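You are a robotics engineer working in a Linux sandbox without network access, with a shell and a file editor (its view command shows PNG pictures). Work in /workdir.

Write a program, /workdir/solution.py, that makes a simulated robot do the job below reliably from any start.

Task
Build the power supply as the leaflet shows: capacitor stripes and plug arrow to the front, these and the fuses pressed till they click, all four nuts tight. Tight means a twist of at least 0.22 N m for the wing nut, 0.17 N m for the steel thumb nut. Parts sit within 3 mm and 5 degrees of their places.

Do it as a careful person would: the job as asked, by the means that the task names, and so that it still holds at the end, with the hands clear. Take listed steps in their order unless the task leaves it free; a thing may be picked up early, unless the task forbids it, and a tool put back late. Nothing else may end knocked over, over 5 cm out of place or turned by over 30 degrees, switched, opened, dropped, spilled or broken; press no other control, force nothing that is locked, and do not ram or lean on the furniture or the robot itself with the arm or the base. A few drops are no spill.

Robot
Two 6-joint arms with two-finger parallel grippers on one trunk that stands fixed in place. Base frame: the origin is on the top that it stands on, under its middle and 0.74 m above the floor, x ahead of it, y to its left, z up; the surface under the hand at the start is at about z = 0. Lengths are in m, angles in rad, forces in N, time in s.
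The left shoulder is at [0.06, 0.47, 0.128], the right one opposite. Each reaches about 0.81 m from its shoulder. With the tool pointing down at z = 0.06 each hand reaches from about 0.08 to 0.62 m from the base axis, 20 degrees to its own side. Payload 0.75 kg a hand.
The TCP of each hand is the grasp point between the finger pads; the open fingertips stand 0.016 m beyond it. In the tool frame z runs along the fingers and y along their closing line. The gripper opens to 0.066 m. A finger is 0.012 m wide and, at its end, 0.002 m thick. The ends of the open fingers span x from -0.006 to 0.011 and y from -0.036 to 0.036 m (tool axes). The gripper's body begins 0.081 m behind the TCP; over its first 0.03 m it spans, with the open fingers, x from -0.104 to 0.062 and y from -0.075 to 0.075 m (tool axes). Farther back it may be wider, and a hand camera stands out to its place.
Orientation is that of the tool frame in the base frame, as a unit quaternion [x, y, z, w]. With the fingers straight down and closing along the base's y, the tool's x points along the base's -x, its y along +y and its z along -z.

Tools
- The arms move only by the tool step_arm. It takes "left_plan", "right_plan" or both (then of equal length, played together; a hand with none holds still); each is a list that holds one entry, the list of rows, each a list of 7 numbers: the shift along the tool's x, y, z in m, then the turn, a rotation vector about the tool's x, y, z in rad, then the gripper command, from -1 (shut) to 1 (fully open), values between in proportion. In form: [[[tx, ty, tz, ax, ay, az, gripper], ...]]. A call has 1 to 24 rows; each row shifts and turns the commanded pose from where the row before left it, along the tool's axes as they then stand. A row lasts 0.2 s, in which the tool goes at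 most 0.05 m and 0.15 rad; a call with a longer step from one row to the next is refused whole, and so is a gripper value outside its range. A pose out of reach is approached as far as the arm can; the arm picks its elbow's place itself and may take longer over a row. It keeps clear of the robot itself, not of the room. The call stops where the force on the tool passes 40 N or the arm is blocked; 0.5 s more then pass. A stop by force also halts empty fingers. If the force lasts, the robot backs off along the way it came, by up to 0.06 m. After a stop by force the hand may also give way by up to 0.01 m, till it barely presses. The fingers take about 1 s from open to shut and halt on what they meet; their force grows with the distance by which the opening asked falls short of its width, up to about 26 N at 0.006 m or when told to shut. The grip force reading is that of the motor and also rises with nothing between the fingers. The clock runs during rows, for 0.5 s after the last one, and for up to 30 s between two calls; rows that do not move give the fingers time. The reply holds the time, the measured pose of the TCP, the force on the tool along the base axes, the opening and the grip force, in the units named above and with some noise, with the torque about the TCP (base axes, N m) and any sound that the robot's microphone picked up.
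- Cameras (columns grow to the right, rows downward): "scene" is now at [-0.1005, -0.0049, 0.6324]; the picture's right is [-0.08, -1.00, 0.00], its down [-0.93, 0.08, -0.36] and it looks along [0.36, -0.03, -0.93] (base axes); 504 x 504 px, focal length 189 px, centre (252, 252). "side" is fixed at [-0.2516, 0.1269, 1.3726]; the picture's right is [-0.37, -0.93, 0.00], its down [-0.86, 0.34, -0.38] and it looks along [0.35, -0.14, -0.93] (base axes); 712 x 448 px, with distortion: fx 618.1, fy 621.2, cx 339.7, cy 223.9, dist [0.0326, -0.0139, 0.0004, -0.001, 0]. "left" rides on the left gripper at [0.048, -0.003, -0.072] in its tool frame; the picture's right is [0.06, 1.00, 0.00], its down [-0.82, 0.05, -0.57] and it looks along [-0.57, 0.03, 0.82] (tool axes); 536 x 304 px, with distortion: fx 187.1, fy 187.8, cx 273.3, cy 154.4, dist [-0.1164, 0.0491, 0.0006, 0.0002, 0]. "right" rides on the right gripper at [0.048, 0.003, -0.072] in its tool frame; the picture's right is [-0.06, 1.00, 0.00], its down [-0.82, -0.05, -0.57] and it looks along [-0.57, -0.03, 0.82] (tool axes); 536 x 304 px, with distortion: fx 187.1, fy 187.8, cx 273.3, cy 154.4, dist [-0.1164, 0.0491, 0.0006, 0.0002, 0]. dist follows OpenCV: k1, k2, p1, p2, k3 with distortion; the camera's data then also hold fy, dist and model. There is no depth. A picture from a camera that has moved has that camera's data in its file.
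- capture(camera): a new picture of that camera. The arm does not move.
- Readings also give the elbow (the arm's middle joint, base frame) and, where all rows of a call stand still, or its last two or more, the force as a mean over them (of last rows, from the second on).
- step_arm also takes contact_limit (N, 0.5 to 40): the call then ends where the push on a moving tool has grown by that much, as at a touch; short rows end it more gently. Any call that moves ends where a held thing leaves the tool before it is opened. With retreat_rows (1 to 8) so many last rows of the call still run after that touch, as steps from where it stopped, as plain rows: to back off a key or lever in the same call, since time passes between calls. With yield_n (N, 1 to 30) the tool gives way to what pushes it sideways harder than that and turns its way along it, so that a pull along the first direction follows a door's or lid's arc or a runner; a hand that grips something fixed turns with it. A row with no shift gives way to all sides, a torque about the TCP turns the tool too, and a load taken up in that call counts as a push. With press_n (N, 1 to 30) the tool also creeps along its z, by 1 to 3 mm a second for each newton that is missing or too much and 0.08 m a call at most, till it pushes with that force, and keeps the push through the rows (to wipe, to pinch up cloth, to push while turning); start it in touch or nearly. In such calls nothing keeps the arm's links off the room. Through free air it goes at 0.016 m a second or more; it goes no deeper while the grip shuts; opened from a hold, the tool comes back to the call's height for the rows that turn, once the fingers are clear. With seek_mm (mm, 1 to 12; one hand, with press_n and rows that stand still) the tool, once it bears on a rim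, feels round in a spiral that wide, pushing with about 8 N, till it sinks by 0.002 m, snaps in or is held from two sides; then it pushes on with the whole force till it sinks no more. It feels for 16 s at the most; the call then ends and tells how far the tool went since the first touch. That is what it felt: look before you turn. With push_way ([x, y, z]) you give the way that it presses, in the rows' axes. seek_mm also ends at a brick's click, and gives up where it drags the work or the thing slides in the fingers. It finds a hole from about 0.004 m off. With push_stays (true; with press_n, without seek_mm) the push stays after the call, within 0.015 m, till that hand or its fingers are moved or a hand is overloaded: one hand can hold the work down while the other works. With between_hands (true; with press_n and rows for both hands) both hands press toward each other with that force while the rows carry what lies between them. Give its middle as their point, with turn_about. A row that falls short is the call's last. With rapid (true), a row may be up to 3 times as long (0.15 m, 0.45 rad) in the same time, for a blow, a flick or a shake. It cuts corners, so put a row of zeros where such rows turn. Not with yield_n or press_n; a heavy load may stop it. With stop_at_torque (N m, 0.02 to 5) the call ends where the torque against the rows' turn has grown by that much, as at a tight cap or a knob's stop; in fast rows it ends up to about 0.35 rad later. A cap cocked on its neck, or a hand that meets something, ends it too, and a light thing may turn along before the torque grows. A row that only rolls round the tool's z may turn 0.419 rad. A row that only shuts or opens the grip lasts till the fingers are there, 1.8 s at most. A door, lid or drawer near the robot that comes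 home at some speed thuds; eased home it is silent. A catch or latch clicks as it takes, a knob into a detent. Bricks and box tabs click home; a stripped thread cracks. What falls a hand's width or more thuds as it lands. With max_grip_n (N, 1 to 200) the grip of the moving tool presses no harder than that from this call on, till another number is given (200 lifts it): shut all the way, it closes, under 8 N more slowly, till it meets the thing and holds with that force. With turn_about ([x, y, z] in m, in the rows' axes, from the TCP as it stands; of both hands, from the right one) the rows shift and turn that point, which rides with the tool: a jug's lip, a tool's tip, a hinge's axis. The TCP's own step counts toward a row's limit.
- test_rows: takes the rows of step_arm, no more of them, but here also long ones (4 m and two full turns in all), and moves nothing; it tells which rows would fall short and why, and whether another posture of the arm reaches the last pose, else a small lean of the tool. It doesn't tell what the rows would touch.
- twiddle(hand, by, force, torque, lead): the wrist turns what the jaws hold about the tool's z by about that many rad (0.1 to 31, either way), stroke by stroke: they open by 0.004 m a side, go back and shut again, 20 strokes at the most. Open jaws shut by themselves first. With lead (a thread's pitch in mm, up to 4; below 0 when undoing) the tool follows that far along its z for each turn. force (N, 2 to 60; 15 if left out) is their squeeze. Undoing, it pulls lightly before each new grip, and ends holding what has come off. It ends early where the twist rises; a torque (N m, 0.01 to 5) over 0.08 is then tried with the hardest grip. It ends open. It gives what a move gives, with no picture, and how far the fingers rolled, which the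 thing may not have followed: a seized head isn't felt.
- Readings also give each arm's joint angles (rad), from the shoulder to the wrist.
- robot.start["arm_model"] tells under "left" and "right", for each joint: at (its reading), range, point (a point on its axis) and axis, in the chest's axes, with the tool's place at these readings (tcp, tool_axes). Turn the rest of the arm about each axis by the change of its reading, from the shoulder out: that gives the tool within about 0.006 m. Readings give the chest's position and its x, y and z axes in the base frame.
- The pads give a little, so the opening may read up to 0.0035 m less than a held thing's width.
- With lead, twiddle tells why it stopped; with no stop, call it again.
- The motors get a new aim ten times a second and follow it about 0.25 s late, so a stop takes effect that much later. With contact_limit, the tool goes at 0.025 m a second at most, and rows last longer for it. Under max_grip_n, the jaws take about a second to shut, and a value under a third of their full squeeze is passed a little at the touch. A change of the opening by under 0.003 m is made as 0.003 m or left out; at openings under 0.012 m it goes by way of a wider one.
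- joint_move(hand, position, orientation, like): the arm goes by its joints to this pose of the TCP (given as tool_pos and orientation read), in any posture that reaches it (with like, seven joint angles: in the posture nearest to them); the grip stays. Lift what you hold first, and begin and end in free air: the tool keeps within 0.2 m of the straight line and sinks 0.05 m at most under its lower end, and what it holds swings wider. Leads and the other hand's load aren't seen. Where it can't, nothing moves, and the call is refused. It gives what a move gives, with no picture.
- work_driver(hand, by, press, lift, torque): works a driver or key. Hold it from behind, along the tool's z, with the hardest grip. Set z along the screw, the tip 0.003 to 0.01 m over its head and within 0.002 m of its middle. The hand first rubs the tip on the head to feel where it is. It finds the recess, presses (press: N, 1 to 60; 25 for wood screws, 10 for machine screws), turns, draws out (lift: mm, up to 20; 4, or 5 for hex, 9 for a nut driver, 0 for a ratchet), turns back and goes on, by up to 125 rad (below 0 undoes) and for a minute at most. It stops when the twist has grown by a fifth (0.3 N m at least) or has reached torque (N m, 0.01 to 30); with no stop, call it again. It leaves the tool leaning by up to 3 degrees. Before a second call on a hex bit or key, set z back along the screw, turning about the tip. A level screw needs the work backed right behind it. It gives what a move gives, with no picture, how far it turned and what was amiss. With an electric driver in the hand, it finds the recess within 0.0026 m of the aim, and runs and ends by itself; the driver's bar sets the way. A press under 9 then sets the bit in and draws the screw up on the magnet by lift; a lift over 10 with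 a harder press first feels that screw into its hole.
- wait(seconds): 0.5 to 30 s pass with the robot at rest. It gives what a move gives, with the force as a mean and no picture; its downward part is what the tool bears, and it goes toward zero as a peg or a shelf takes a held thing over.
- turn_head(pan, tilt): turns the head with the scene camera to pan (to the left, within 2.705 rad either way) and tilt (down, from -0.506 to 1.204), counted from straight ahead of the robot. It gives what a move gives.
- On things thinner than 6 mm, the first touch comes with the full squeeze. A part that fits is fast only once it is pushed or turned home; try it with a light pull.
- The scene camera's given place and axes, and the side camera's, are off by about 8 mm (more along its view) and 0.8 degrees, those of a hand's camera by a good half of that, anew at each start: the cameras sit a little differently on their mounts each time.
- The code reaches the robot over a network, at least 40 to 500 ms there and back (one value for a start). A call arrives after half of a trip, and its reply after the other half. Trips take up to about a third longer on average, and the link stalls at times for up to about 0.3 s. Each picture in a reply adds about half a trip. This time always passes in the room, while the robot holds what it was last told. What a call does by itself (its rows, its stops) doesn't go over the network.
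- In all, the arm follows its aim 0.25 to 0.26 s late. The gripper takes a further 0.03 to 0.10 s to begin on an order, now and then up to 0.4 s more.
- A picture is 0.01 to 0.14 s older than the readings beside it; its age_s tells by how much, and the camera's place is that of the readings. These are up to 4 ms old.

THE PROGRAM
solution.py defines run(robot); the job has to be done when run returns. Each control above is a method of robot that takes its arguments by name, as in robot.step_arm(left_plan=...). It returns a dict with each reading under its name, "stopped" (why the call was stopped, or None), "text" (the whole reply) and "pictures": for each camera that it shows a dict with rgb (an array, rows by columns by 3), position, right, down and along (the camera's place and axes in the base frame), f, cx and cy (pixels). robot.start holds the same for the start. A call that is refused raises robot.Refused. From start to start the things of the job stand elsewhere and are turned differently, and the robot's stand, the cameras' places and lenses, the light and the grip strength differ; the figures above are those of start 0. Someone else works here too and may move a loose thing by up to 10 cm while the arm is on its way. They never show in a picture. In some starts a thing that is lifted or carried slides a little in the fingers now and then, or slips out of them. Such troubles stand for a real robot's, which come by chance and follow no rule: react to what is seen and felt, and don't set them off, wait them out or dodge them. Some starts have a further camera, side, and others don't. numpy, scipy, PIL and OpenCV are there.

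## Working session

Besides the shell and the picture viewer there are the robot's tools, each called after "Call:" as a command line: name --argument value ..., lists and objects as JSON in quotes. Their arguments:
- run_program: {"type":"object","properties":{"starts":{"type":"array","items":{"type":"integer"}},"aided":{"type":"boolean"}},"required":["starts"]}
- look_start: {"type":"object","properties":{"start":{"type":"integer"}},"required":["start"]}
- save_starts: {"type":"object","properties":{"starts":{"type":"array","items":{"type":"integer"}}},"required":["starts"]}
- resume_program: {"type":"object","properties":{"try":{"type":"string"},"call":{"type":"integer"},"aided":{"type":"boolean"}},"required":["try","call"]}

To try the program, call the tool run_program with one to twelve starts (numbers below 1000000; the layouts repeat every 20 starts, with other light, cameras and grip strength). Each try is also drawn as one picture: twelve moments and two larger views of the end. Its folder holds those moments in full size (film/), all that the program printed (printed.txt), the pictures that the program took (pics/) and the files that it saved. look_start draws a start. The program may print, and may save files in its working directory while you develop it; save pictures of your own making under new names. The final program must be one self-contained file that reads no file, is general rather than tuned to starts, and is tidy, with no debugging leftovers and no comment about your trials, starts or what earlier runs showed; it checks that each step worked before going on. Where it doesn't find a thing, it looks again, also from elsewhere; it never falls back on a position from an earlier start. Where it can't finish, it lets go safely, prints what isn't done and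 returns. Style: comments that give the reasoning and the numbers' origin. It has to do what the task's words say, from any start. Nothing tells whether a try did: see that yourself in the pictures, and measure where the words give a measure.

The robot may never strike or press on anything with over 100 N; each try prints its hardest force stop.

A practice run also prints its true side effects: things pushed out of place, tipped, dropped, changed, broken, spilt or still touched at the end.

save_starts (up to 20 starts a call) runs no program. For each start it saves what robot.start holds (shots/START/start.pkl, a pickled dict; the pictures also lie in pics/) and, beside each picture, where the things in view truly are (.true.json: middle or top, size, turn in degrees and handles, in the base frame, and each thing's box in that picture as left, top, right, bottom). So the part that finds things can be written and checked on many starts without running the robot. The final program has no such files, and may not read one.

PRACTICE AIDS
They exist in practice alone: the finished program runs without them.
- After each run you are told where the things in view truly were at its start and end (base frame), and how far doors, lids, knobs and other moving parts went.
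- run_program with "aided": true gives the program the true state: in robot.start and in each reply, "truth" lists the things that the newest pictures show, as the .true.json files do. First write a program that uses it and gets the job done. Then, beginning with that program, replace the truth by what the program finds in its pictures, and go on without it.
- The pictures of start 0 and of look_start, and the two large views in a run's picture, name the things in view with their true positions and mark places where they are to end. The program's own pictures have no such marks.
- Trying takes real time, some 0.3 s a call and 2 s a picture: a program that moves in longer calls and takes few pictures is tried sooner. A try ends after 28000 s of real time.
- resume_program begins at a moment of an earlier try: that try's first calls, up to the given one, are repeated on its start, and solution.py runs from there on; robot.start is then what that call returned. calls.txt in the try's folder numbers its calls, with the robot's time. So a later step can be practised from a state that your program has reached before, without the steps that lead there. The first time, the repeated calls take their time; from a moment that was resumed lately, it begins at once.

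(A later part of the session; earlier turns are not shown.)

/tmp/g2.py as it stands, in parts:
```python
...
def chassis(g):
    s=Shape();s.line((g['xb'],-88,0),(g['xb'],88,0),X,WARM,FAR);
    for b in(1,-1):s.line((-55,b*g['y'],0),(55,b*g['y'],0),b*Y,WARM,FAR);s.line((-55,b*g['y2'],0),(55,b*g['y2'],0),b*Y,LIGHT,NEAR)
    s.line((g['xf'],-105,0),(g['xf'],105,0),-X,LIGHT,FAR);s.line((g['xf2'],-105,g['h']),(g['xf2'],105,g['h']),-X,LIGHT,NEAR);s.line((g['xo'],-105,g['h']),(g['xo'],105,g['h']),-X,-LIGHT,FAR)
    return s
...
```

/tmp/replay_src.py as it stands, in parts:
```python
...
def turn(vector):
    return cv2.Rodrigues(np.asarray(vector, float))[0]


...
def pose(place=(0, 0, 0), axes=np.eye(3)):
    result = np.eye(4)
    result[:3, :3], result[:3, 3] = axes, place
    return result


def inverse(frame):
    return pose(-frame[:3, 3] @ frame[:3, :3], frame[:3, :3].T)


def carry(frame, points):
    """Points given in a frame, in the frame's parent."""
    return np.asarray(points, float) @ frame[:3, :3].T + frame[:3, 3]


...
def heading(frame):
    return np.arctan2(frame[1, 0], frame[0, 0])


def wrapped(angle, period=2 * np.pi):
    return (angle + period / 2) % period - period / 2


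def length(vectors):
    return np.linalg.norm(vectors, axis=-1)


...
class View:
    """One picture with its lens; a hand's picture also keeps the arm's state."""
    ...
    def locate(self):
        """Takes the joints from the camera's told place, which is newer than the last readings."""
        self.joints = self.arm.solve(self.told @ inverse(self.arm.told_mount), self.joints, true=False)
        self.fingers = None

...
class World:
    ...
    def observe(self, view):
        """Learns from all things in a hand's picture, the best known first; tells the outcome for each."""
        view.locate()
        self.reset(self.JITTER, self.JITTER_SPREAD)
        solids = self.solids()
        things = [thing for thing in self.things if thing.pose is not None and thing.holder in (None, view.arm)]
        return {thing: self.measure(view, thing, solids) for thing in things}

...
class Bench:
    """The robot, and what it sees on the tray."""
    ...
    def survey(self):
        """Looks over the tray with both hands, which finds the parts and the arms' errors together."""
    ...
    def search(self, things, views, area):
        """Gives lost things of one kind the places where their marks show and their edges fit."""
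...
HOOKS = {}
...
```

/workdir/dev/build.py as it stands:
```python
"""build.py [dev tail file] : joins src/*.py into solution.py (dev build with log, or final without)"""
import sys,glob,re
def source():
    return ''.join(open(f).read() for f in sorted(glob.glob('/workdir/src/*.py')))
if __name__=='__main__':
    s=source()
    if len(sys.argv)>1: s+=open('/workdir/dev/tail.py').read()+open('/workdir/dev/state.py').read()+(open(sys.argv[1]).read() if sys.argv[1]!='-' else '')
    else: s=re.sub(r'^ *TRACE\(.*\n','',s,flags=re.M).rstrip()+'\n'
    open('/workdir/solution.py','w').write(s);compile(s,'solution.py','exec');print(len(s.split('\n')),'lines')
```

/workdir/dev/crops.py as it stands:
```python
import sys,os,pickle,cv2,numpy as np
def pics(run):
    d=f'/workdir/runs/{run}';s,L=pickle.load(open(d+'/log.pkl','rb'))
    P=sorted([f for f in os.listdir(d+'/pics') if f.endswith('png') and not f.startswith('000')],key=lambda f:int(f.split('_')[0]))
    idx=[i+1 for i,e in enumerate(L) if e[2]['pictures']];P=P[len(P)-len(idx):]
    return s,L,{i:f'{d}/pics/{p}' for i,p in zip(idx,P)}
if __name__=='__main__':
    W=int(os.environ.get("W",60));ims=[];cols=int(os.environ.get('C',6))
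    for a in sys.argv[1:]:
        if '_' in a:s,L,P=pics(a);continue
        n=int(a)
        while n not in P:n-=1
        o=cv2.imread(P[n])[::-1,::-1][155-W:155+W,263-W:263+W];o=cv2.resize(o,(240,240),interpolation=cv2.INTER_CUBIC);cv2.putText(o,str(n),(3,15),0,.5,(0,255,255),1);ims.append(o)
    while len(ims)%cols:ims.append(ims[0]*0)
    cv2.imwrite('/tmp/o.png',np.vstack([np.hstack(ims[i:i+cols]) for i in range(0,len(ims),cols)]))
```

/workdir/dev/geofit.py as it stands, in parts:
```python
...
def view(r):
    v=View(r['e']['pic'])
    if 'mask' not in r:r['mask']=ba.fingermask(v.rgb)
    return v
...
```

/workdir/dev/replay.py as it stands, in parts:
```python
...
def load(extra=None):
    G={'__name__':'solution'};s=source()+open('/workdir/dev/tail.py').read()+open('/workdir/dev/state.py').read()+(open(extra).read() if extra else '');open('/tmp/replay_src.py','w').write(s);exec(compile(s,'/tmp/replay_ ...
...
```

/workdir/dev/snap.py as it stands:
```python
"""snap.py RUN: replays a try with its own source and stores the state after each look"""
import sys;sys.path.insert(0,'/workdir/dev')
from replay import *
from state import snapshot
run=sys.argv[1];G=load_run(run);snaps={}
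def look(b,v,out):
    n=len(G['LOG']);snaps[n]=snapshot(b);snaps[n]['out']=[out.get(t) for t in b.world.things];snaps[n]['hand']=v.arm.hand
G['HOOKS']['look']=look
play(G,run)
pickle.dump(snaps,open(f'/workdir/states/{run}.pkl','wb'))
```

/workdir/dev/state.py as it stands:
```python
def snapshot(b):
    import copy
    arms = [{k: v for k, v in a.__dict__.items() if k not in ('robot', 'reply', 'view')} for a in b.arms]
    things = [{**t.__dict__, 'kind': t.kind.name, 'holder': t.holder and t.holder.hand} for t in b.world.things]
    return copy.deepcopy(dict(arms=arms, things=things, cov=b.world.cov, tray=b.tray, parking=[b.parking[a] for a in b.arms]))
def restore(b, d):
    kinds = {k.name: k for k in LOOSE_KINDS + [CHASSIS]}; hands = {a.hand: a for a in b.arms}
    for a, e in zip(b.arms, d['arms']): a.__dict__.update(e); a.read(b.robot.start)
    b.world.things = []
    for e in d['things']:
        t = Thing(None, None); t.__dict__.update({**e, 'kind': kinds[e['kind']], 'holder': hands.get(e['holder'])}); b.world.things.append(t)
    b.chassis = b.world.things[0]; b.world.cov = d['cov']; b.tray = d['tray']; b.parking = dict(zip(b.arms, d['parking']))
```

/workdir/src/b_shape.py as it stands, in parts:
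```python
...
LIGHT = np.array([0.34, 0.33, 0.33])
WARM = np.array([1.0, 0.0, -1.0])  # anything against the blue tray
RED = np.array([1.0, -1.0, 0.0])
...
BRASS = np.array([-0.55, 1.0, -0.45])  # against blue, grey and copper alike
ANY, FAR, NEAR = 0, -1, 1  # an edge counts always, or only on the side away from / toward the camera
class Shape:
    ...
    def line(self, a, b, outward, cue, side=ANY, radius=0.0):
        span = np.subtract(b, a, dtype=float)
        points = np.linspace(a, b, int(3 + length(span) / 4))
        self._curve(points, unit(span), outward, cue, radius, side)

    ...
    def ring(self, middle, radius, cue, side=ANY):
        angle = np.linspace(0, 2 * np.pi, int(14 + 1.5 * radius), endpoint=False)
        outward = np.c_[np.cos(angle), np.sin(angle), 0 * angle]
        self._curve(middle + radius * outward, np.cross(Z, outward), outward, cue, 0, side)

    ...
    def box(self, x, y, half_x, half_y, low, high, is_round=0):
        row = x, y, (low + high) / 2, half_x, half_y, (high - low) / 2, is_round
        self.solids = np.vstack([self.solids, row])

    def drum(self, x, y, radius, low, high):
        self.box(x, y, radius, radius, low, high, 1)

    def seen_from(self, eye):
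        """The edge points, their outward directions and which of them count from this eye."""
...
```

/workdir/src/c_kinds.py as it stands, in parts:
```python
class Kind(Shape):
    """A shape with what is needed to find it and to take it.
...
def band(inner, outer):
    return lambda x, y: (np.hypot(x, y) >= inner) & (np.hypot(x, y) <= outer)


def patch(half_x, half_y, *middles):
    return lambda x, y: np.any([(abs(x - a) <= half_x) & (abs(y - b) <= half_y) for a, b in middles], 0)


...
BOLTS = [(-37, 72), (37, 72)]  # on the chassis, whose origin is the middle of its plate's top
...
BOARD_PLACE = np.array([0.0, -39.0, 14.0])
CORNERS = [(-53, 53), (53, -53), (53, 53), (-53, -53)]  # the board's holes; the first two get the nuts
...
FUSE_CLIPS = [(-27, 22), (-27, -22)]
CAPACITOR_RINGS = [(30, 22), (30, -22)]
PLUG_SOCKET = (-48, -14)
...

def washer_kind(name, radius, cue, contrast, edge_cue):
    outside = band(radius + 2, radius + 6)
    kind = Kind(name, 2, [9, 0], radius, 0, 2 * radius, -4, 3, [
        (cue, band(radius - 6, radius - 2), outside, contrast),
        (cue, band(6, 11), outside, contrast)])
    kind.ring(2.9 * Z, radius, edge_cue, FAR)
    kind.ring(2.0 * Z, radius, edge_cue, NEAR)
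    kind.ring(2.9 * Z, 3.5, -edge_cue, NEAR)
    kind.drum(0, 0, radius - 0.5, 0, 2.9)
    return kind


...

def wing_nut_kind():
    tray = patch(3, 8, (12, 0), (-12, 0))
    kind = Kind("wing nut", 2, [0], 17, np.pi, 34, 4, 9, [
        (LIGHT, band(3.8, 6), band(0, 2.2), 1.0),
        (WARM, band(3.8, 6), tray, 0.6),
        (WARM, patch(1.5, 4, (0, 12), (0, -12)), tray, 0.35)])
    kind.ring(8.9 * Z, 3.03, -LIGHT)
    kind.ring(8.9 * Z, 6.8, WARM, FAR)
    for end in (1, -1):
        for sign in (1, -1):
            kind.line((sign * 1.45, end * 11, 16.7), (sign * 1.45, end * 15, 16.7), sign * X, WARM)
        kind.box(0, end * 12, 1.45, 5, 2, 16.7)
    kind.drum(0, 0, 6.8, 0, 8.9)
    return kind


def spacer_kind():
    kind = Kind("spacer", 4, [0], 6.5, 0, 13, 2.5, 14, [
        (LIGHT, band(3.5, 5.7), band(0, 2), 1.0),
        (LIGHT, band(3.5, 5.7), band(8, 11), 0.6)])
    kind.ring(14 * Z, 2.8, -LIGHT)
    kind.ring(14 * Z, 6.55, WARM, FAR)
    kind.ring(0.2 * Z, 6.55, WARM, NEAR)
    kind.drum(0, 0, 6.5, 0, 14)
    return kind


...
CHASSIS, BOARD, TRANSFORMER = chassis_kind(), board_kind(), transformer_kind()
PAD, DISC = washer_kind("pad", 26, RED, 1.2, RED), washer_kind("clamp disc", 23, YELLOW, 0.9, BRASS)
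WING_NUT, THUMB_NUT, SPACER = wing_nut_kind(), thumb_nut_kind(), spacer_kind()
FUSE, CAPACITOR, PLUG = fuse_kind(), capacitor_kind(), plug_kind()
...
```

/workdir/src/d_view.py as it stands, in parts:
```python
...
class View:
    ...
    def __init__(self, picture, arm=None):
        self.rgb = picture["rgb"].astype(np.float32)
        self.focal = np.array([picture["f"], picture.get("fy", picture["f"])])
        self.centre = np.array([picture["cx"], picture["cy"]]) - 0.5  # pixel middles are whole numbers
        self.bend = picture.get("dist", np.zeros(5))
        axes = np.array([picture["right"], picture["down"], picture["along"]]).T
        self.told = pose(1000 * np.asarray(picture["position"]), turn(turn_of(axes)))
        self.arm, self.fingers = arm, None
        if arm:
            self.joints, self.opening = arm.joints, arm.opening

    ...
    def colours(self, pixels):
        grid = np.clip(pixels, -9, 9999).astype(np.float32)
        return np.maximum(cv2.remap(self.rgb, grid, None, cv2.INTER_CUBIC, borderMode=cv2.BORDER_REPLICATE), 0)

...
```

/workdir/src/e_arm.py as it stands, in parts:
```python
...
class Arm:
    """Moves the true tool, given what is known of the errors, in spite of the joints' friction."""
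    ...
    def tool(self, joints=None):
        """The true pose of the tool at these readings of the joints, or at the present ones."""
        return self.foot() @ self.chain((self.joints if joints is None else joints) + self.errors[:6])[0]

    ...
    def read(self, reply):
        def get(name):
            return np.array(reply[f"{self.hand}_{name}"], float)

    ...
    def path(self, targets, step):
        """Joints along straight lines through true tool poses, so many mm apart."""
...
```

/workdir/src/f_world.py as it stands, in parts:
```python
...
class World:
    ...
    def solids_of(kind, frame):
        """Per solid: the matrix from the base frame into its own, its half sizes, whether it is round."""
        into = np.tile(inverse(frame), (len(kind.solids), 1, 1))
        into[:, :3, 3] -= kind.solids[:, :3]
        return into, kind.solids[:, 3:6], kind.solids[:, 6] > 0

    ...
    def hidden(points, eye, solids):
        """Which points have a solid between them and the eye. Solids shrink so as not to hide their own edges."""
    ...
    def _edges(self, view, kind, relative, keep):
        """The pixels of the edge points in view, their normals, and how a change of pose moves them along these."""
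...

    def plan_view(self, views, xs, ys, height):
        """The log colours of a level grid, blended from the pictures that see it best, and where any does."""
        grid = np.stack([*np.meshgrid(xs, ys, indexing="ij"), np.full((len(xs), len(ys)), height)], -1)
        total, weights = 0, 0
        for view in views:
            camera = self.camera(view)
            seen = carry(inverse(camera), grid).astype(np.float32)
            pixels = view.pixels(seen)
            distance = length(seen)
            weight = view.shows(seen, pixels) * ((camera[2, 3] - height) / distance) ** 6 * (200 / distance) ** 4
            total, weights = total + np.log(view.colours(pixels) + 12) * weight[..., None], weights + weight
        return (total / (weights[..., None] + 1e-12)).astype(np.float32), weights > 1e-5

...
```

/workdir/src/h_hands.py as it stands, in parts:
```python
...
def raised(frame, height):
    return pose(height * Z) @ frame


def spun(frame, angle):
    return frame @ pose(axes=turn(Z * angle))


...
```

View /tmp/o.png

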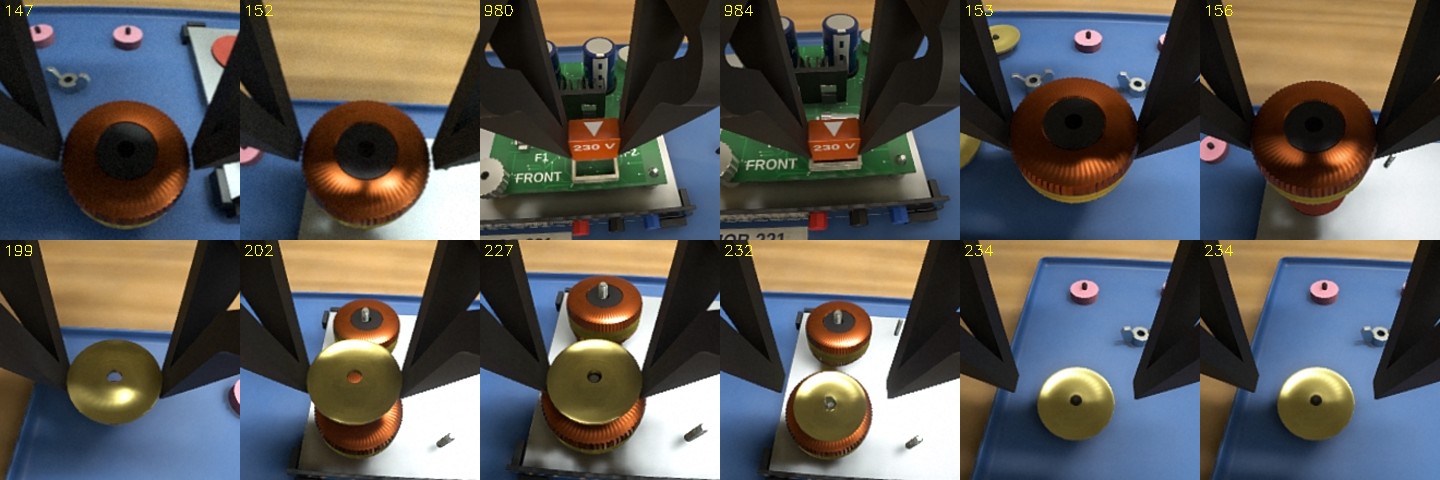

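```bash
cd /workdir && export OMP_NUM_THREADS=1 OPENBLAS_NUM_THREADS=1
cat > dev/off.py <<'E'
"""offline harness: the present source on the stored state and picture of a look"""
import sys;sys.path.insert(0,'/workdir/dev')
from replay import *
from crops import pics
G=load();globals().update({k:v for k,v in G.items() if not k.startswith('__') and k not in('run','play')})
class Run:
    def __init__(s,run):
        s.start,s.L,s.P=pics(run);s.S=pickle.load(open(f'/workdir/states/{run}.pkl','rb'));s.old=run<'015'
    def at(s,n,state=None):
        class R:start=s.start
        b=G.get('Job',G['Hands'])(R);R.start=[e[2] for e in s.L[:n] if e[0]!='capture'][-1];restore(b,s.S[state or n])
        if s.old and WING_NUT.width<20:
            for t in b.world.things:
                if t.kind is WING_NUT and t.pose is not None:t.pose=t.pose@pose(axes=turn(Z*np.pi/2))
        h=s.L[n-1][1]['camera'];arm=b.arms[h=='right'];p=dict(s.L[n-1][2]['pictures'][h]);p['rgb']=cv2.imread(s.P[n])[...,::-1]
        v=View(p,arm);v.locate();return b,v
def sheet(ims,cols):
    while len(ims)%cols:ims.append(ims[0]*0)
    cv2.imwrite('/tmp/o.png',np.vstack([np.hstack(ims[i:i+cols]) for i in range(0,len(ims),cols)]))
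E
cat > /tmp/o1.py <<'E'
import sys;sys.path.insert(0,'/workdir/dev')
from off import *
r=Run('013_start2');b,v=r.at(234)
def sg(w,view,t,s,prior):
    if s:print(t.kind.name,t.pose[:3,3],s.agreeing,s.expected,s.step[:3],np.sqrt(np.diag(prior))[:3],s.step@np.linalg.inv(prior)@s.step)
HOOKS['sight']=sg
b.world.observe(v)
print([(n,r.S[n]['out'][7],r.S[n]['things'][7]['pose'][:3,3]) for n in r.S if r.S[n]['out'][7] is not None])
E
python3 /tmp/o1.py; tail -5 runs/013_start2/said.txt
```

```text
clamp disc [207.22 324.03  13.98] 27 57 [-0.16  0.24 -0.18] [0.25 0.27 0.22] 1.1167751716989152
wing nut [265.49 278.24   4.9 ] 32 33 [-0.51  0.37 -0.47] [0.24 0.26 0.22] 6.674876195052273
[(108, True, array([207.2 , 323.95,  14.05])), (110, True, array([207.19, 323.97,  14.02])), (116, True, array([207.14, 323.94,  14.03])), (145, True, array([207.24, 323.76,  14.04])), (147, True, array([207.23, 323.83,  14.01])), (149, True, array([207.23, 323.82,  13.99])), (151, True, array([207.22, 323.81,  13.97])), (153, True, array([207.21, 323.83,  13.97])), (234, False, array([207.22, 324.03,  13.98]))]
  File "solution.py", line 1217, in start
    p=t.pose[:3,3]
      ~~~~~~^^^^^^
TypeError: 'NoneType' object is not subscriptable
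```

```bash
cd /workdir && export OMP_NUM_THREADS=1 OPENBLAS_NUM_THREADS=1; cp -r src /tmp/src_old; python3 - <<'E'
import re
p='src/d_view.py';s=open(p).read()
s=s.replace('''        self.arm, self.fingers = arm, None
''','''        self.arm, self.fingers = arm, None
''')
s=s.rstrip('\n')+'''

    def edge_strengths(self, pixels, normals):
        """Per point, from -1 to 1, how much more the colour changes along its normal than across it.

        This needs no cue, so it also serves where the background is unknown and metal mirrors it.
        """
        ways = np.stack([normals, normals[:, ::-1] * (1, -1)], 1)
        ahead, behind = (np.log(self.colours(pixels[:, None] + sign * 0.9 * ways) + 12) for sign in (1, -1))
        along, across = length(ahead - behind).T
        return (along - across) / (along + across + 0.4)
'''
open(p,'w').write(s)
p='src/f_world.py';s=open(p).read()
s=s.replace('''    def plan_view(''','''    def matches(self, view, thing, frames):
        """How strongly a thing's edges show at each of these poses: near 0 by chance, 0.2 to 0.7 if it is there."""
        kind, camera, others, scores = thing.kind, self.camera(view), self.solids([thing]), []
        near = length(inverse_places(others[0]) - frames[0][:3, 3]) < 130 + length(others[1])
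        for frame in frames:
            relative = inverse(camera) @ frame
            solids = [np.concatenate([a[near], b]) for a, b in zip(others, self.solids_of(kind, frame))]
            points = carry(frame, kind.seen_from(inverse(relative)[:3, 3])[0])
            _, pixels, normals, _ = self._edges(view, kind, relative, ~self.hidden(points, camera[:3, 3], solids))
            scores.append(view.edge_strengths(pixels, normals).sum() / (len(pixels) + 4) if len(pixels) else 0)
        return np.array(scores)

    def plan_view(''').replace('''length(inverse_places(others[0]) - frames[0][:3, 3]) < 130 + length(others[1])''','''length((others[0] @ frames[0][:, 3])[:, :3]) < 50 + length(others[1])''')
open(p,'w').write(s)
p='src/c_kinds.py';s=open(p).read()
s=s.replace('def washer_kind(name, radius, cue, contrast, edge_cue)','def washer_kind(name, radius, cue, contrast)').replace('edge_cue','cue').replace('RED, 1.2, RED)','RED, 1.2)').replace('0.9, BRASS)','0.9)')
a=s.index('def wing_nut_kind');b=s.index('def spacer_kind')
s=s[:a]+'''def wing_nut_kind():
    """Its wings lie along its x. It is taken by the hub: fingers that slide off the wings' ends undo it."""
    tray = patch(8, 3, (0, 12), (0, -12))
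    kind = Kind("wing nut", 2, [0], 17, np.pi, 13.6, 3, 9, [
        (LIGHT, band(3.8, 6), band(0, 2.2), 1.0),
        (WARM, band(3.8, 6), tray, 0.6),
        (WARM, patch(4, 1.5, (12, 0), (-12, 0)), tray, 0.35)])
    kind.ring(8.9 * Z, 3.03, -LIGHT)
    kind.ring(8.9 * Z, 6.8, WARM, FAR)
    for end in (1, -1):
        for sign in (1, -1):
            kind.line((end * 11, sign * 1.45, 16.7), (end * 15, sign * 1.45, 16.7), sign * Y, WARM)
        kind.box(end * 12, 0, 5, 1.45, 2, 16.7)
    kind.drum(0, 0, 6.8, 0, 8.9)
    return kind


'''+s[b:]
open(p,'w').write(s)
p='src/b_shape.py';s=open(p).read();s=re.sub('BRASS = .*\n','',s);open(p,'w').write(s)
E
cat > /tmp/o2.py <<'E'
import sys;sys.path.insert(0,'/workdir/dev')
from off import *
dz=np.arange(-3,20,.5)
for run in sys.argv[1:]:
    r=Run(run);last=None;c=0
    for n in sorted(r.S):
        H=[j for j,t in enumerate(r.S[n]['things']) if t['holder']]
        if not H:last=None;continue
        if H[0]==last and c>=5:continue
        b,v=r.at(n);t=b.world.things[H[0]]
        if H[0]!=last:ref=t.pose;last=H[0];c=0;print('\n',n,t.kind.name[:6],end=': ')
        c+=1
        T=v.arm.tool(v.joints);sc=b.world.matches(v,t,[T@pose(Z*d)@ref for d in dz]);k=sc.argmax();far=abs(dz-dz[k])>2.5
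        print(f'{dz[k]:.1f} {sc[k]:.2f}/{sc[far].max():.2f}'.replace('0.','.'),end=' | ')
E
python3 /tmp/o2.py 013_start5 > /tmp/a5.txt & python3 /tmp/o2.py 013_start3 013_start2; wait; cat /tmp/a5.txt
```

```text
 49 pad: .5 .49/.18 | .0 .46/.21 | .5 .55/.15 | .5 .53/.15 | .5 .46/.14 | 
 81 pad: .0 .49/.18 | .5 .47/.19 | .0 .52/.20 | .5 .52/.17 | .5 .46/.23 | 
 112 transf: .0 .47/.16 | .0 .45/.15 | .0 .48/.15 | .0 .47/.15 | .0 .48/.15 | 
 146 transf: .5 .45/.15 | .0 .43/.14 | .0 .46/.12 | .0 .45/.14 | .0 .47/.12 | 
 198 clamp : .0 .52/.16 | .0 .47/.17 | .0 .46/.15 | .0 .52/.18 | .0 .56/.17 | 
 241 clamp : .5 .50/.18 | .5 .44/.20 | .0 .42/.23 | .5 .47/.20 | .0 .50/.25 | 
 263 wing n: .0 .36/.09 | .0 .29/.13 | -.5 .19/.08 | .0 .23/.10 | -.5 .26/.11 | 
 369 wing n: .0 .38/.11 | .0 .32/.17 | -.5 .15/.12 | .0 .22/.13 | .0 .24/.15 | 
 477 spacer: .0 .44/.09 | .0 .37/.09 | .0 .48/.06 | .0 .44/.06 | .0 .40/.06 | 
 506 spacer: .0 .47/.09 | .0 .40/.11 | .0 .37/.07 | .0 .36/.07 | .5 .34/.08 | 
 535 spacer: .0 .49/.08 | .0 .45/.11 | .0 .45/.10 | -.5 .42/.04 | -.5 .40/.08 | 
 573 spacer: .0 .45/.07 | .0 .41/.10 | .0 .45/.06 | .0 .40/.07 | .0 .36/.10 | 
 600 board: -.5 .55/.31 | .0 .55/.29 | .5 .57/.35 | .5 .57/.31 | .5 .57/.33 | 
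 625 thumb : .0 .33/.12 | -.5 .31/.10 | .0 .40/.06 | .0 .43/.06 | .0 .50/.08 | 
 716 thumb : .0 .36/.11 | .5 .34/.09 | -.5 .35/.07 | -.5 .39/.06 | -.5 .42/.08 | 
 806 fuse: .0 .27/.13 | -.5 .24/.21 | 1.5 .28/.24 | 19.5 .29/.27 | 15.0 .29/.25 | 
 849 fuse: .0 .29/.18 | .0 .23/.22 | .5 .31/.18 | .0 .25/.20 | -1.0 .24/.21 | 
 893 capaci: .5 .52/.37 | .5 .58/.37 | .0 .55/.36 | .0 .57/.37 | .0 .59/.39 | 
 934 capaci: .0 .58/.39 | .0 .61/.39 | .5 .56/.39 | .0 .60/.40 | .0 .62/.40 | 
 975 plug: .0 .54/.25 | .0 .56/.24 | -.5 .52/.23 | .0 .51/.22 | .0 .60/.34 | 
 49 pad: .0 .54/.21 | .5 .53/.24 | .0 .55/.21 | .0 .55/.19 | .0 .53/.18 | 
 82 pad: .5 .55/.20 | .5 .54/.25 | .0 .59/.26 | .0 .57/.26 | 1.0 .52/.23 | 
 114 transf: .0 .50/.16 | .0 .49/.17 | .0 .44/.16 | .0 .44/.15 | .0 .45/.14 | 
 151 transf: .0 .50/.16 | .5 .49/.17 | 2.5 .47/.14 | 2.5 .47/.14 | 2.5 .46/.13 | 
 197 clamp : .0 .56/.24 | .5 .48/.25 | .5 .46/.15 | .0 .59/.20 | .0 .57/.19 | 
 49 pad: .5 .52/.15 | .5 .48/.22 | .5 .55/.21 | .5 .55/.21 | .5 .49/.18 | 
 82 pad: .5 .50/.18 | .5 .45/.23 | .5 .53/.21 | .5 .51/.20 | .5 .45/.17 | 
 113 transf: .0 .38/.16 | .5 .36/.13 | .5 .36/.13 | .5 .36/.14 | .0 .36/.13 | 
 145 transf: .5 .40/.16 | 17.5 .41/.16 | 18.0 .35/.18 | 17.5 .41/.17 | 18.0 .34/.18 | 
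 178 clamp : .0 .48/.21 | .5 .45/.19 | .5 .40/.19 | .0 .54/.16 | .0 .55/.18 | 
 200 clamp : .0 .50/.21 | -.5 .44/.26 | .5 .48/.19 | .0 .47/.17 | .0 .46/.16 | 
 223 wing n: .0 .42/.14 | .0 .33/.18 | -.5 .19/.13 | -.5 .27/.07 | -.5 .32/.12 | 
 330 wing n: -.5 .40/.12 | -.5 .32/.16 | .5 .16/.12 | -.5 .22/.11 | -.5 .24/.17 | 
 372 spacer: .0 .45/.08 | .0 .46/.07 | -.5 .49/.05 | -.5 .42/.05 | -.5 .42/.07 | 
 400 spacer: .0 .34/.09 | .0 .44/.10 | -.5 .36/.05 | -.5 .38/.08 | .0 .39/.12 | 
 429 spacer: .5 .40/.11 | .0 .48/.09 | .0 .34/.08 | .0 .37/.09 | .0 .34/.07 | 
 463 spacer: .0 .42/.06 | .0 .47/.08 | .0 .47/.09 | .0 .43/.07 | .0 .38/.07 | 
 491 board: .0 .59/.35 | .0 .58/.33 | .0 .58/.32 | .0 .56/.32 | .5 .58/.33 | 
 515 thumb : .0 .43/.12 | -.5 .37/.10 | .0 .42/.08 | .0 .38/.06 | -.5 .46/.08 | 
 606 thumb : .0 .42/.12 | .0 .38/.12 | .0 .41/.06 | .0 .42/.08 | .0 .42/.11 | 
 696 fuse: .0 .29/.16 | -.5 .26/.17 | 1.0 .23/.16 | 1.0 .24/.18 | 19.0 .26/.25 | 
 741 fuse: -1.0 .35/.11 | -.5 .21/.18 | .0 .25/.15 | .5 .31/.21 | .5 .28/.19 | 
 785 capaci: .0 .53/.34 | .0 .58/.36 | .0 .55/.36 | .0 .57/.35 | .0 .58/.37 | 
 826 capaci: .0 .53/.34 | .0 .55/.35 | .5 .54/.37 | .5 .55/.40 | .5 .56/.38 | 
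 867 plug: .0 .50/.22 | .0 .52/.25 | -.5 .42/.17 | .5 .49/.23 | .5 .53/.29 | 
```

```bash
cd /workdir && export OMP_NUM_THREADS=1; W=45 python3 dev/crops.py 014_start5 83 86 89 108 111 133 4 7 23 26 013_start5 391 420 217 219 221 321 325 362 721 731 765 775 690 692
```

```text
(no output)
```

View /tmp/o.png

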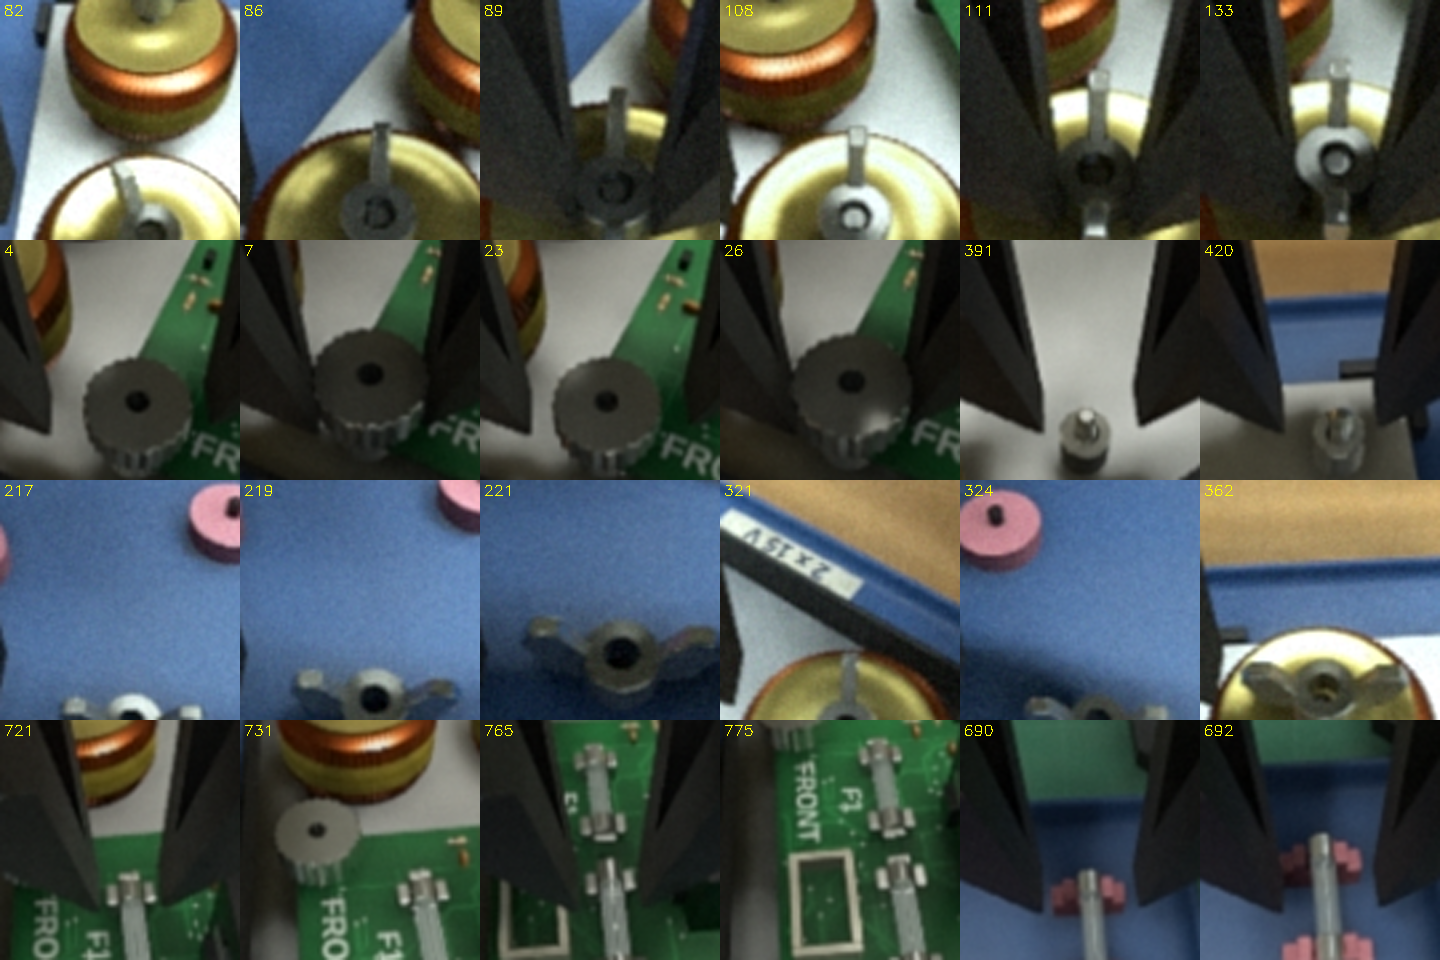

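```bash
cd /workdir && export OMP_NUM_THREADS=1 OPENBLAS_NUM_THREADS=1; python3 - <<'E'
p='src/c_kinds.py';s=open(p).read()
s=s.replace('''            kind.line((end * 11, sign * 1.45, 16.7), (end * 15, sign * 1.45, 16.7), sign * Y, WARM)
        kind.box(end * 12, 0, 5, 1.45, 2, 16.7)
''','''            kind.line((end * 8, sign * 1.45, 10.5), (end * 11, sign * 1.45, 15.5), sign * Y, WARM)
            kind.line((end * 12, sign * 1.45, 16.7), (end * 15, sign * 1.45, 16.7), sign * Y, WARM)
        kind.box(end * 14.3, 0, 2.7, 1.45, 9, 16.7)
        kind.box(end * 9, 0, 2.7, 1.45, 3, 10)
''')
open(p,'w').write(s)
E
cat > /tmp/o3.py <<'E'
import sys;sys.path.insert(0,'/workdir/dev')
from off import *
import re
for run in sys.argv[1:]:
    r=Run(run);kind=None
    for l in open(f'/workdir/runs/{run}/said.txt'):
        if '=====' in l:kind=l.split('===== ')[1].strip();print('\n',kind[:8],end=': ')
        if not re.search('released| seen | end ',l):continue
        n=int(l[1:].split()[0]);b,v=r.at(n);T=v.arm.tool(v.joints)
        t=min([t for t in b.world.things if t.kind.name==kind],key=lambda t:length(t.pose[:2,3]-T[:2,3]));k=t.kind;C=b.chassis.pose;B=b.world.things[1].pose
        S=[(x,y-39) for x,y in CORNERS]
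        P={PAD:[C@pose((*p,0)) for p in BOLTS],TRANSFORMER:[C@pose((*p,3)) for p in BOLTS],DISC:[C@pose((*p,30.6)) for p in BOLTS],WING_NUT:[C@pose((*p,33.7)) for p in BOLTS],SPACER:[C@pose((*p,0)) for p in S],BOARD:[C@pose(BOARD_PLACE)],THUMB_NUT:[C@pose((*p,15.8)) for p in S],FUSE:[B@pose((*p,9),turn(Z*np.pi/2)) for p in FUSE_CLIPS],CAPACITOR:[B@pose((*p,1.8)) for p in CAPACITOR_RINGS],PLUG:[B@pose((*PLUG_SOCKET,1.8))]}[k]
        F=min(P,key=lambda f:length(f[:2,3]-T[:2,3]));dz=np.arange(-4,12,.5);ex=''
        tr=[x for x in r.L[n-1][2]['truth'] if kind in x['name'] and length(np.array(x['centre'][:2])*1e3-F[:2,3])<10]
        if k is WING_NUT:
            A=np.arange(0,np.pi,.06);best=max((s,a,z) for z in(0,2,4,6) for s,a in zip(b.world.matches(v,t,[raised(spun(F,a),z) for a in A]),A));F=spun(F,best[1]);ex=f' a{wrapped(np.degrees(heading(F))-tr[0]["yaw"],180):.0f}'
        if k in(CAPACITOR,PLUG):
            A=np.arange(-.3,.3,.01);sc=b.world.matches(v,t,[spun(F,a) for a in A]);ex=f' a{np.degrees(A[sc.argmax()]):.1f} ekf{np.degrees(heading(t.pose)-heading(F)):.1f} {tr and tr[0]["yaw"]}'
        sc=b.world.matches(v,t,[raised(F,d) for d in dz]);i=sc.argmax();far=abs(dz-dz[i])>2.5
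        print(f'{dz[i]:.1f}{"(%d)"%round(tr[0]["foot_top_z"][0]*1e3-F[2,3]) if tr else ""} {sc[i]:.2f}/{sc[far].max():.2f}{ex}'.replace(' 0.',' .').replace('/0.','/.'),end=' | ')
E
python3 /tmp/o3.py 013_start5 > /tmp/a5.txt & python3 /tmp/o3.py 013_start3; wait; cat /tmp/a5.txt
```

```text
 pad: -2.0(0) .47/.30 | 
 pad: -1.5(0) .45/.30 | 
 transfor: -0.5(0) .45/.27 | 
 transfor: -1.5(0) .44/.26 | 
 clamp di: 1.0(0) .44/.35 | 
 clamp di: 2.0(0) .44/.31 | 
 wing nut: 5.5(5) .29/.15 a-1 | 4.0(5) .31/.09 a-1 | 4.5(4) .32/.12 a2 | 3.5(4) .26/.10 a2 | 3.0(3) .28/.13 a2 | 2.5(3) .27/.12 a2 | 1.5(2) .26/.13 a2 | 1.5(2) .27/.09 a5 | 0.5(1) .28/.11 a2 | 0.0(1) .22/.09 a-2 | -0.5(0) .21/.08 a1 | -3.5(0) .14/.13 a5 | 
 wing nut: 4.5(5) .28/.09 a-3 | 4.0(5) .20/.10 a-10 | 4.0(4) .22/.09 a-4 | 4.0(4) .17/.11 a-18 | 3.0(3) .18/.12 a-17 | 2.5(3) .24/.13 a-4 | 2.0(2) .26/.15 a-11 | 2.0(2) .23/.12 a-2 | 1.5(1) .24/.09 a9 | 0.0(1) .24/.13 a-5 | 0.0(0) .24/.10 a2 | 1.0(0) .31/.24 a-1 | 
 spacer: -0.5(0) .26/.17 | 
 spacer: 0.0(0) .28/.16 | 
 spacer: -4.0(0) .18/.11 | 
 spacer: -3.0(0) .29/.10 | 
 board: 0.5(0) .52/.35 | 
 thumb nu: 4.0(4) .43/.08 | 3.0(3) .33/.05 | 2.5(3) .38/.11 | 2.0(2) .42/.06 | 1.5(2) .41/.08 | 0.5(1) .42/.10 | 1.0(0) .40/.10 | 0.0(0) .38/.09 | -1.0(0) .44/.17 | 
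 thumb nu: 4.5(4) .38/.08 | 3.5(3) .41/.10 | 3.5(3) .38/.04 | 2.5(2) .32/.07 | 2.0(2) .38/.05 | 1.0(1) .36/.08 | 0.5(0) .32/.07 | 1.0(0) .26/.12 | 0.0(0) .42/.19 | 
 fuse: -4.0 .43/.39 | -4.0 .42/.37 | 
 fuse: 9.5 .42/.41 | 10.5 .36/.27 | 
 capacito: 1.5 .53/.42 a0.6 ekf0.9 [] | 0.5 .52/.39 a1.7 ekf0.9 [] | 
 capacito: 1.0(0) .51/.38 a-0.6 ekf0.1 -90.0 | 1.0(0) .51/.40 a0.0 ekf0.1 -90.0 | 
 plug: 2.5 .48/.37 a-3.4 ekf-0.1 [] | 0.5 .44/.31 a2.3 ekf-0.3 [] | 
 pad: -1.5(0) .38/.25 | 
 pad: -2.5(0) .47/.36 | 
 transfor: -1.0(0) .44/.33 | 
 transfor: -2.0(0) .37/.28 | 
 clamp di: 0.5(0) .44/.35 | 
 clamp di: 2.0(0) .38/.34 | 
 wing nut: 5.5(5) .31/.09 a2 | 5.0(5) .24/.10 a-3 | 4.0(4) .30/.12 a-3 | 4.0(4) .27/.09 a5 | 3.5(3) .34/.08 a4 | 1.5(3) .32/.08 a2 | 0.5(2) .26/.11 a-1 | 1.0(2) .32/.10 a2 | 0.0(1) .29/.10 a-1 | -0.5(1) .31/.09 a3 | -0.5(0) .26/.09 a3 | 1.0(0) .27/.23 a2 | 
 wing nut: 6.0(6) .30/.19 a2 | 
 spacer: 0.0(0) .33/.20 | 
 spacer: 0.0(0) .16/.09 | 
 spacer: -2.0(0) .22/.09 | 
 spacer: -1.0(0) .35/.10 | 
 board: 0.5(0) .48/.35 | 
 thumb nu: 4.0(4) .45/.07 | 3.0(3) .47/.10 | 3.0(3) .41/.08 | 1.5(2) .47/.10 | 2.0(2) .46/.11 | 1.5(1) .47/.10 | 0.5(0) .46/.09 | 0.0(0) .48/.09 | 0.0(0) .38/.15 | 
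 thumb nu: 4.0 .39/.07 | 3.0(3) .41/.04 | 2.0(3) .40/.08 | 2.5 .36/.07 | 1.5 .39/.10 | 1.0(1) .37/.07 | 0.5 .41/.06 | -1.5(0) .41/.11 | 2.5(0) .11/.08 | 
 fuse: 2.0 .30/.30 | 0.0 .32/.26 | 
 fuse: 3.5 .34/.30 | 3.5 .38/.32 | 
 capacito: 1.0 .52/.41 a-2.9 ekf-0.1 [] | -0.5 .51/.40 a-2.9 ekf0.1 [] | 
 capacito: 0.0(0) .49/.39 a-2.9 ekf0.3 -90.0 | -0.5(0) .52/.40 a1.7 ekf0.3 -90.0 | 
 plug: 0.0 .45/.32 a0.0 ekf-0.2 [] | 0.0 .41/.32 a0.0 ekf-0.2 [] | 
```

```bash
cd /workdir && export OMP_NUM_THREADS=1 OPENBLAS_NUM_THREADS=1; cat > dev/surv.py <<'E'
"""surv.py RUN...: the present survey on a try's first pictures, against the true layout"""
import sys,os,time;sys.path.insert(0,'/workdir/dev')
from off import *
TRUE={'board':[(307,-330,15,0)],'transformer':[(203,153,5),(203,240,5)],'pad':[(327,153,14),(327,235,14)],'clamp disc':[(210,323,14),(320,323,14)],'plug':[(215,-323,5,-15)],'thumb nut':[(185,-173,5),(185,-227,5)],'capacitor':[(337,-173,5,35),(337,-228,5,-25)],'wing nut':[(268,195,5,77),(268,277,5,-78)],'spacer':[(x,y,5) for x in(235,280) for y in(-175,-223)],'fuse':[(183,-287,16,0),(183,-360,16,0)]}
def surveyed(run):
    s,L,P=pics(run);caps=sorted(P)
    class R:
        start=s
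        def capture(camera):
            n=[c for c in caps if L[c-1][1]['camera']==camera][0];caps.remove(n);o=L[n-1][2];o['pictures'][camera]['rgb']=cv2.imread(P[n])[...,::-1]
            b.arms[camera=='right'].read([e[2] for e in L[:n] if e[0]!='capture'][-1]);return o
    Arm.follow=lambda *a,**k:True
    b=Bench(R);b.survey();return b
if __name__=='__main__':
  for run in sys.argv[1:]:
    if os.environ.get('K'):HOOKS['candidate']=lambda k,score,share,f:k.name in os.environ['K'] and share>.25 and print('  ',k.name,round(score,2),round(share,2),f[:3,3].round(),np.degrees(heading(f)).round())
    t0=time.time();b=surveyed(run);W=pose((266,-15,14))@inverse(b.chassis.pose);print(run,round(time.time()-t0),'s',end=' ')
    for t in b.world.things[1:]:
        if t.pose is None:print(t.kind.name,'MISSING',end='; ');continue
        F=W@t.pose;q=min(TRUE[t.kind.name],key=lambda q:length(F[:3,3]-q[:3]));a=wrapped(np.degrees(heading(F))-q[3],np.degrees(t.kind.period)) if len(q)>3 else 0
        if length(F[:3,3]-q[:3])>1.6 or abs(a)>3:print(t.kind.name,F[:3,3]-q[:3],round(a),end='; ')
    print()
E
(K=fuse,capacitor python3 dev/surv.py 008_start0 008_start1;python3 dev/surv.py 008_start2 008_start3) > /tmp/a5.txt & python3 dev/surv.py 012_start2 012_start3 013_start2 013_start3 013_start5; wait; cat /tmp/a5.txt
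```

```text
012_start2 32 s fuse [-0.26 -0.22 -0.  ] 90; fuse [-2.4  -5.19 -7.86] 88; 
012_start3 33 s fuse [-0.38 -0.05  0.02] 89; fuse [-0.45  0.07  0.02] -90; 
013_start2 30 s fuse [-0.09 -2.99 -7.95] 89; fuse [-11.88 252.39  -8.  ] -90; 
013_start3 33 s fuse [-0.31  0.01  0.11] 90; fuse [-0.31  0.06  0.04] 89; 
013_start5 32 s fuse [-0.4   0.08  0.02] 90; fuse [-0.4   0.08  0.12] -90; 
   capacitor 0.94 0.76 [ 343. -230.    5.] -23.0
   capacitor 0.74 0.28 [181.  10.   5.] 45.0
   capacitor 0.7 0.75 [ 341. -176.    5.] -158.0
   fuse 0.82 0.67 [ 188. -289.   16.] -90.0
   fuse 0.55 0.51 [178.   3.  16.] -79.0
   fuse 0.55 0.33 [159.  21.  16.] -79.0
   fuse 0.73 0.58 [ 187. -286.    8.] 79.0
   fuse 0.69 0.45 [170. -37.   8.] -79.0
008_start0 32 s capacitor [-0.02  0.04  0.12] 165; fuse [-0.4   0.2   0.11] -90; fuse [-11.93 291.45  -0.  ] -78; 
   capacitor 0.86 0.78 [ 338. -226.    5.] -23.0
   capacitor 0.59 0.77 [ 337. -170.    5.] 45.0
   capacitor 0.53 0.29 [172. -39.   5.] -45.0
   fuse 0.73 0.36 [ 190. -345.   16.] 11.0
   fuse 0.72 0.44 [ 178. -300.   16.] 11.0
   fuse 0.58 0.5 [168.   2.  16.] 79.0
   fuse 0.58 0.42 [ 196. -368.   16.] 23.0
   fuse 0.52 0.43 [166. -45.  16.] 11.0
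   fuse 0.94 0.68 [ 184. -360.    8.] -90.0
   fuse 0.67 0.44 [162. -36.   8.] -79.0
   fuse 0.59 0.64 [ 184. -284.    8.] -90.0
   fuse 0.56 0.5 [163. -17.   8.] 68.0
   fuse 0.49 0.26 [ 196. -375.    8.] -23.0
   fuse 0.47 0.37 [ 172. -345.    8.] -34.0
008_start1 32 s fuse [-0.67 -2.09 -7.95] 90; fuse [-2.24  2.6  -7.99] 84; 
008_start2 30 s fuse [-0.36  0.08  0.01] 89; fuse [-2.5   2.6  -7.99] 89; 
008_start3 33 s fuse [-0.35 -0.05 -0.04] 90; fuse [-0.4   0.03  0.04] 90; 
```

```bash
cd /workdir && export OMP_NUM_THREADS=1 OPENBLAS_NUM_THREADS=1; sed -i 's/(183,-287,16,0),(183,-360,16,0)/(183,-287,16,90),(183,-360,16,90)/' dev/surv.py
cat > /tmp/o4.py <<'E'
import sys;sys.path.insert(0,'/workdir/dev')
from surv import *
import cProfile,pstats
ims=[]
class Stop(Exception):pass
for run in ['008_start0','008_start1','008_start2','013_start5']:
    k=[0]
    def ps(b,v,c):
        k[0]+=1
        if k[0]==2:
            col,cov=b.world.plan_view(v,np.arange(140,390,.7),np.arange(-420,130,.7),16.)
            ims.append(np.clip(np.exp(col)-12,0,255).astype(np.uint8)[::-1,::-1,::-1]);raise Stop
    HOOKS['pass']=ps
    try:surveyed(run)
    except Stop:pass
sheet(ims,2)
del HOOKS['pass']
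cProfile.run('surveyed("008_start0")','/tmp/prof');pstats.Stats('/tmp/prof').sort_stats('cumtime').print_stats(16)
E
python3 /tmp/o4.py | tail -20 | cut -c1-130
```

```text
   ncalls  tottime  percall  cumtime  percall filename:lineno(function)
        1    0.000    0.000   34.418   34.418 {built-in method builtins.exec}
        1    0.000    0.000   34.417   34.417 <string>:1(<module>)
        1    0.001    0.001   34.417   34.417 /workdir/dev/surv.py:5(surveyed)
        1    0.001    0.001   34.395   34.395 /tmp/replay_src.py:972(survey)
       10    0.011    0.001   26.736    2.674 /tmp/replay_src.py:999(search)
       15    0.788    0.053   23.229    1.549 /tmp/replay_src.py:883(candidates)
      929   10.776    0.012   10.776    0.012 {filter2D}
       16    1.252    0.078   10.734    0.671 /tmp/replay_src.py:870(plan_view)
     1360    0.122    0.000    9.533    0.007 /tmp/replay_src.py:802(sight)
     1381    0.724    0.001    6.818    0.005 /tmp/replay_src.py:783(_snap)
      945    0.009    0.000    5.322    0.006 /tmp/replay_src.py:1007(<genexpr>)
       60    0.003    0.000    5.086    0.085 /tmp/replay_src.py:850(observe)
      460    0.054    0.000    4.980    0.011 /tmp/replay_src.py:826(measure)
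     5769    1.050    0.000    4.356    0.001 /tmp/replay_src.py:384(shows)
     5487    0.463    0.000    3.964    0.001 /tmp/replay_src.py:770(_edges)
    85071    3.711    0.000    3.711    0.000 {method 'reduce' of 'numpy.ufunc' objects}
```

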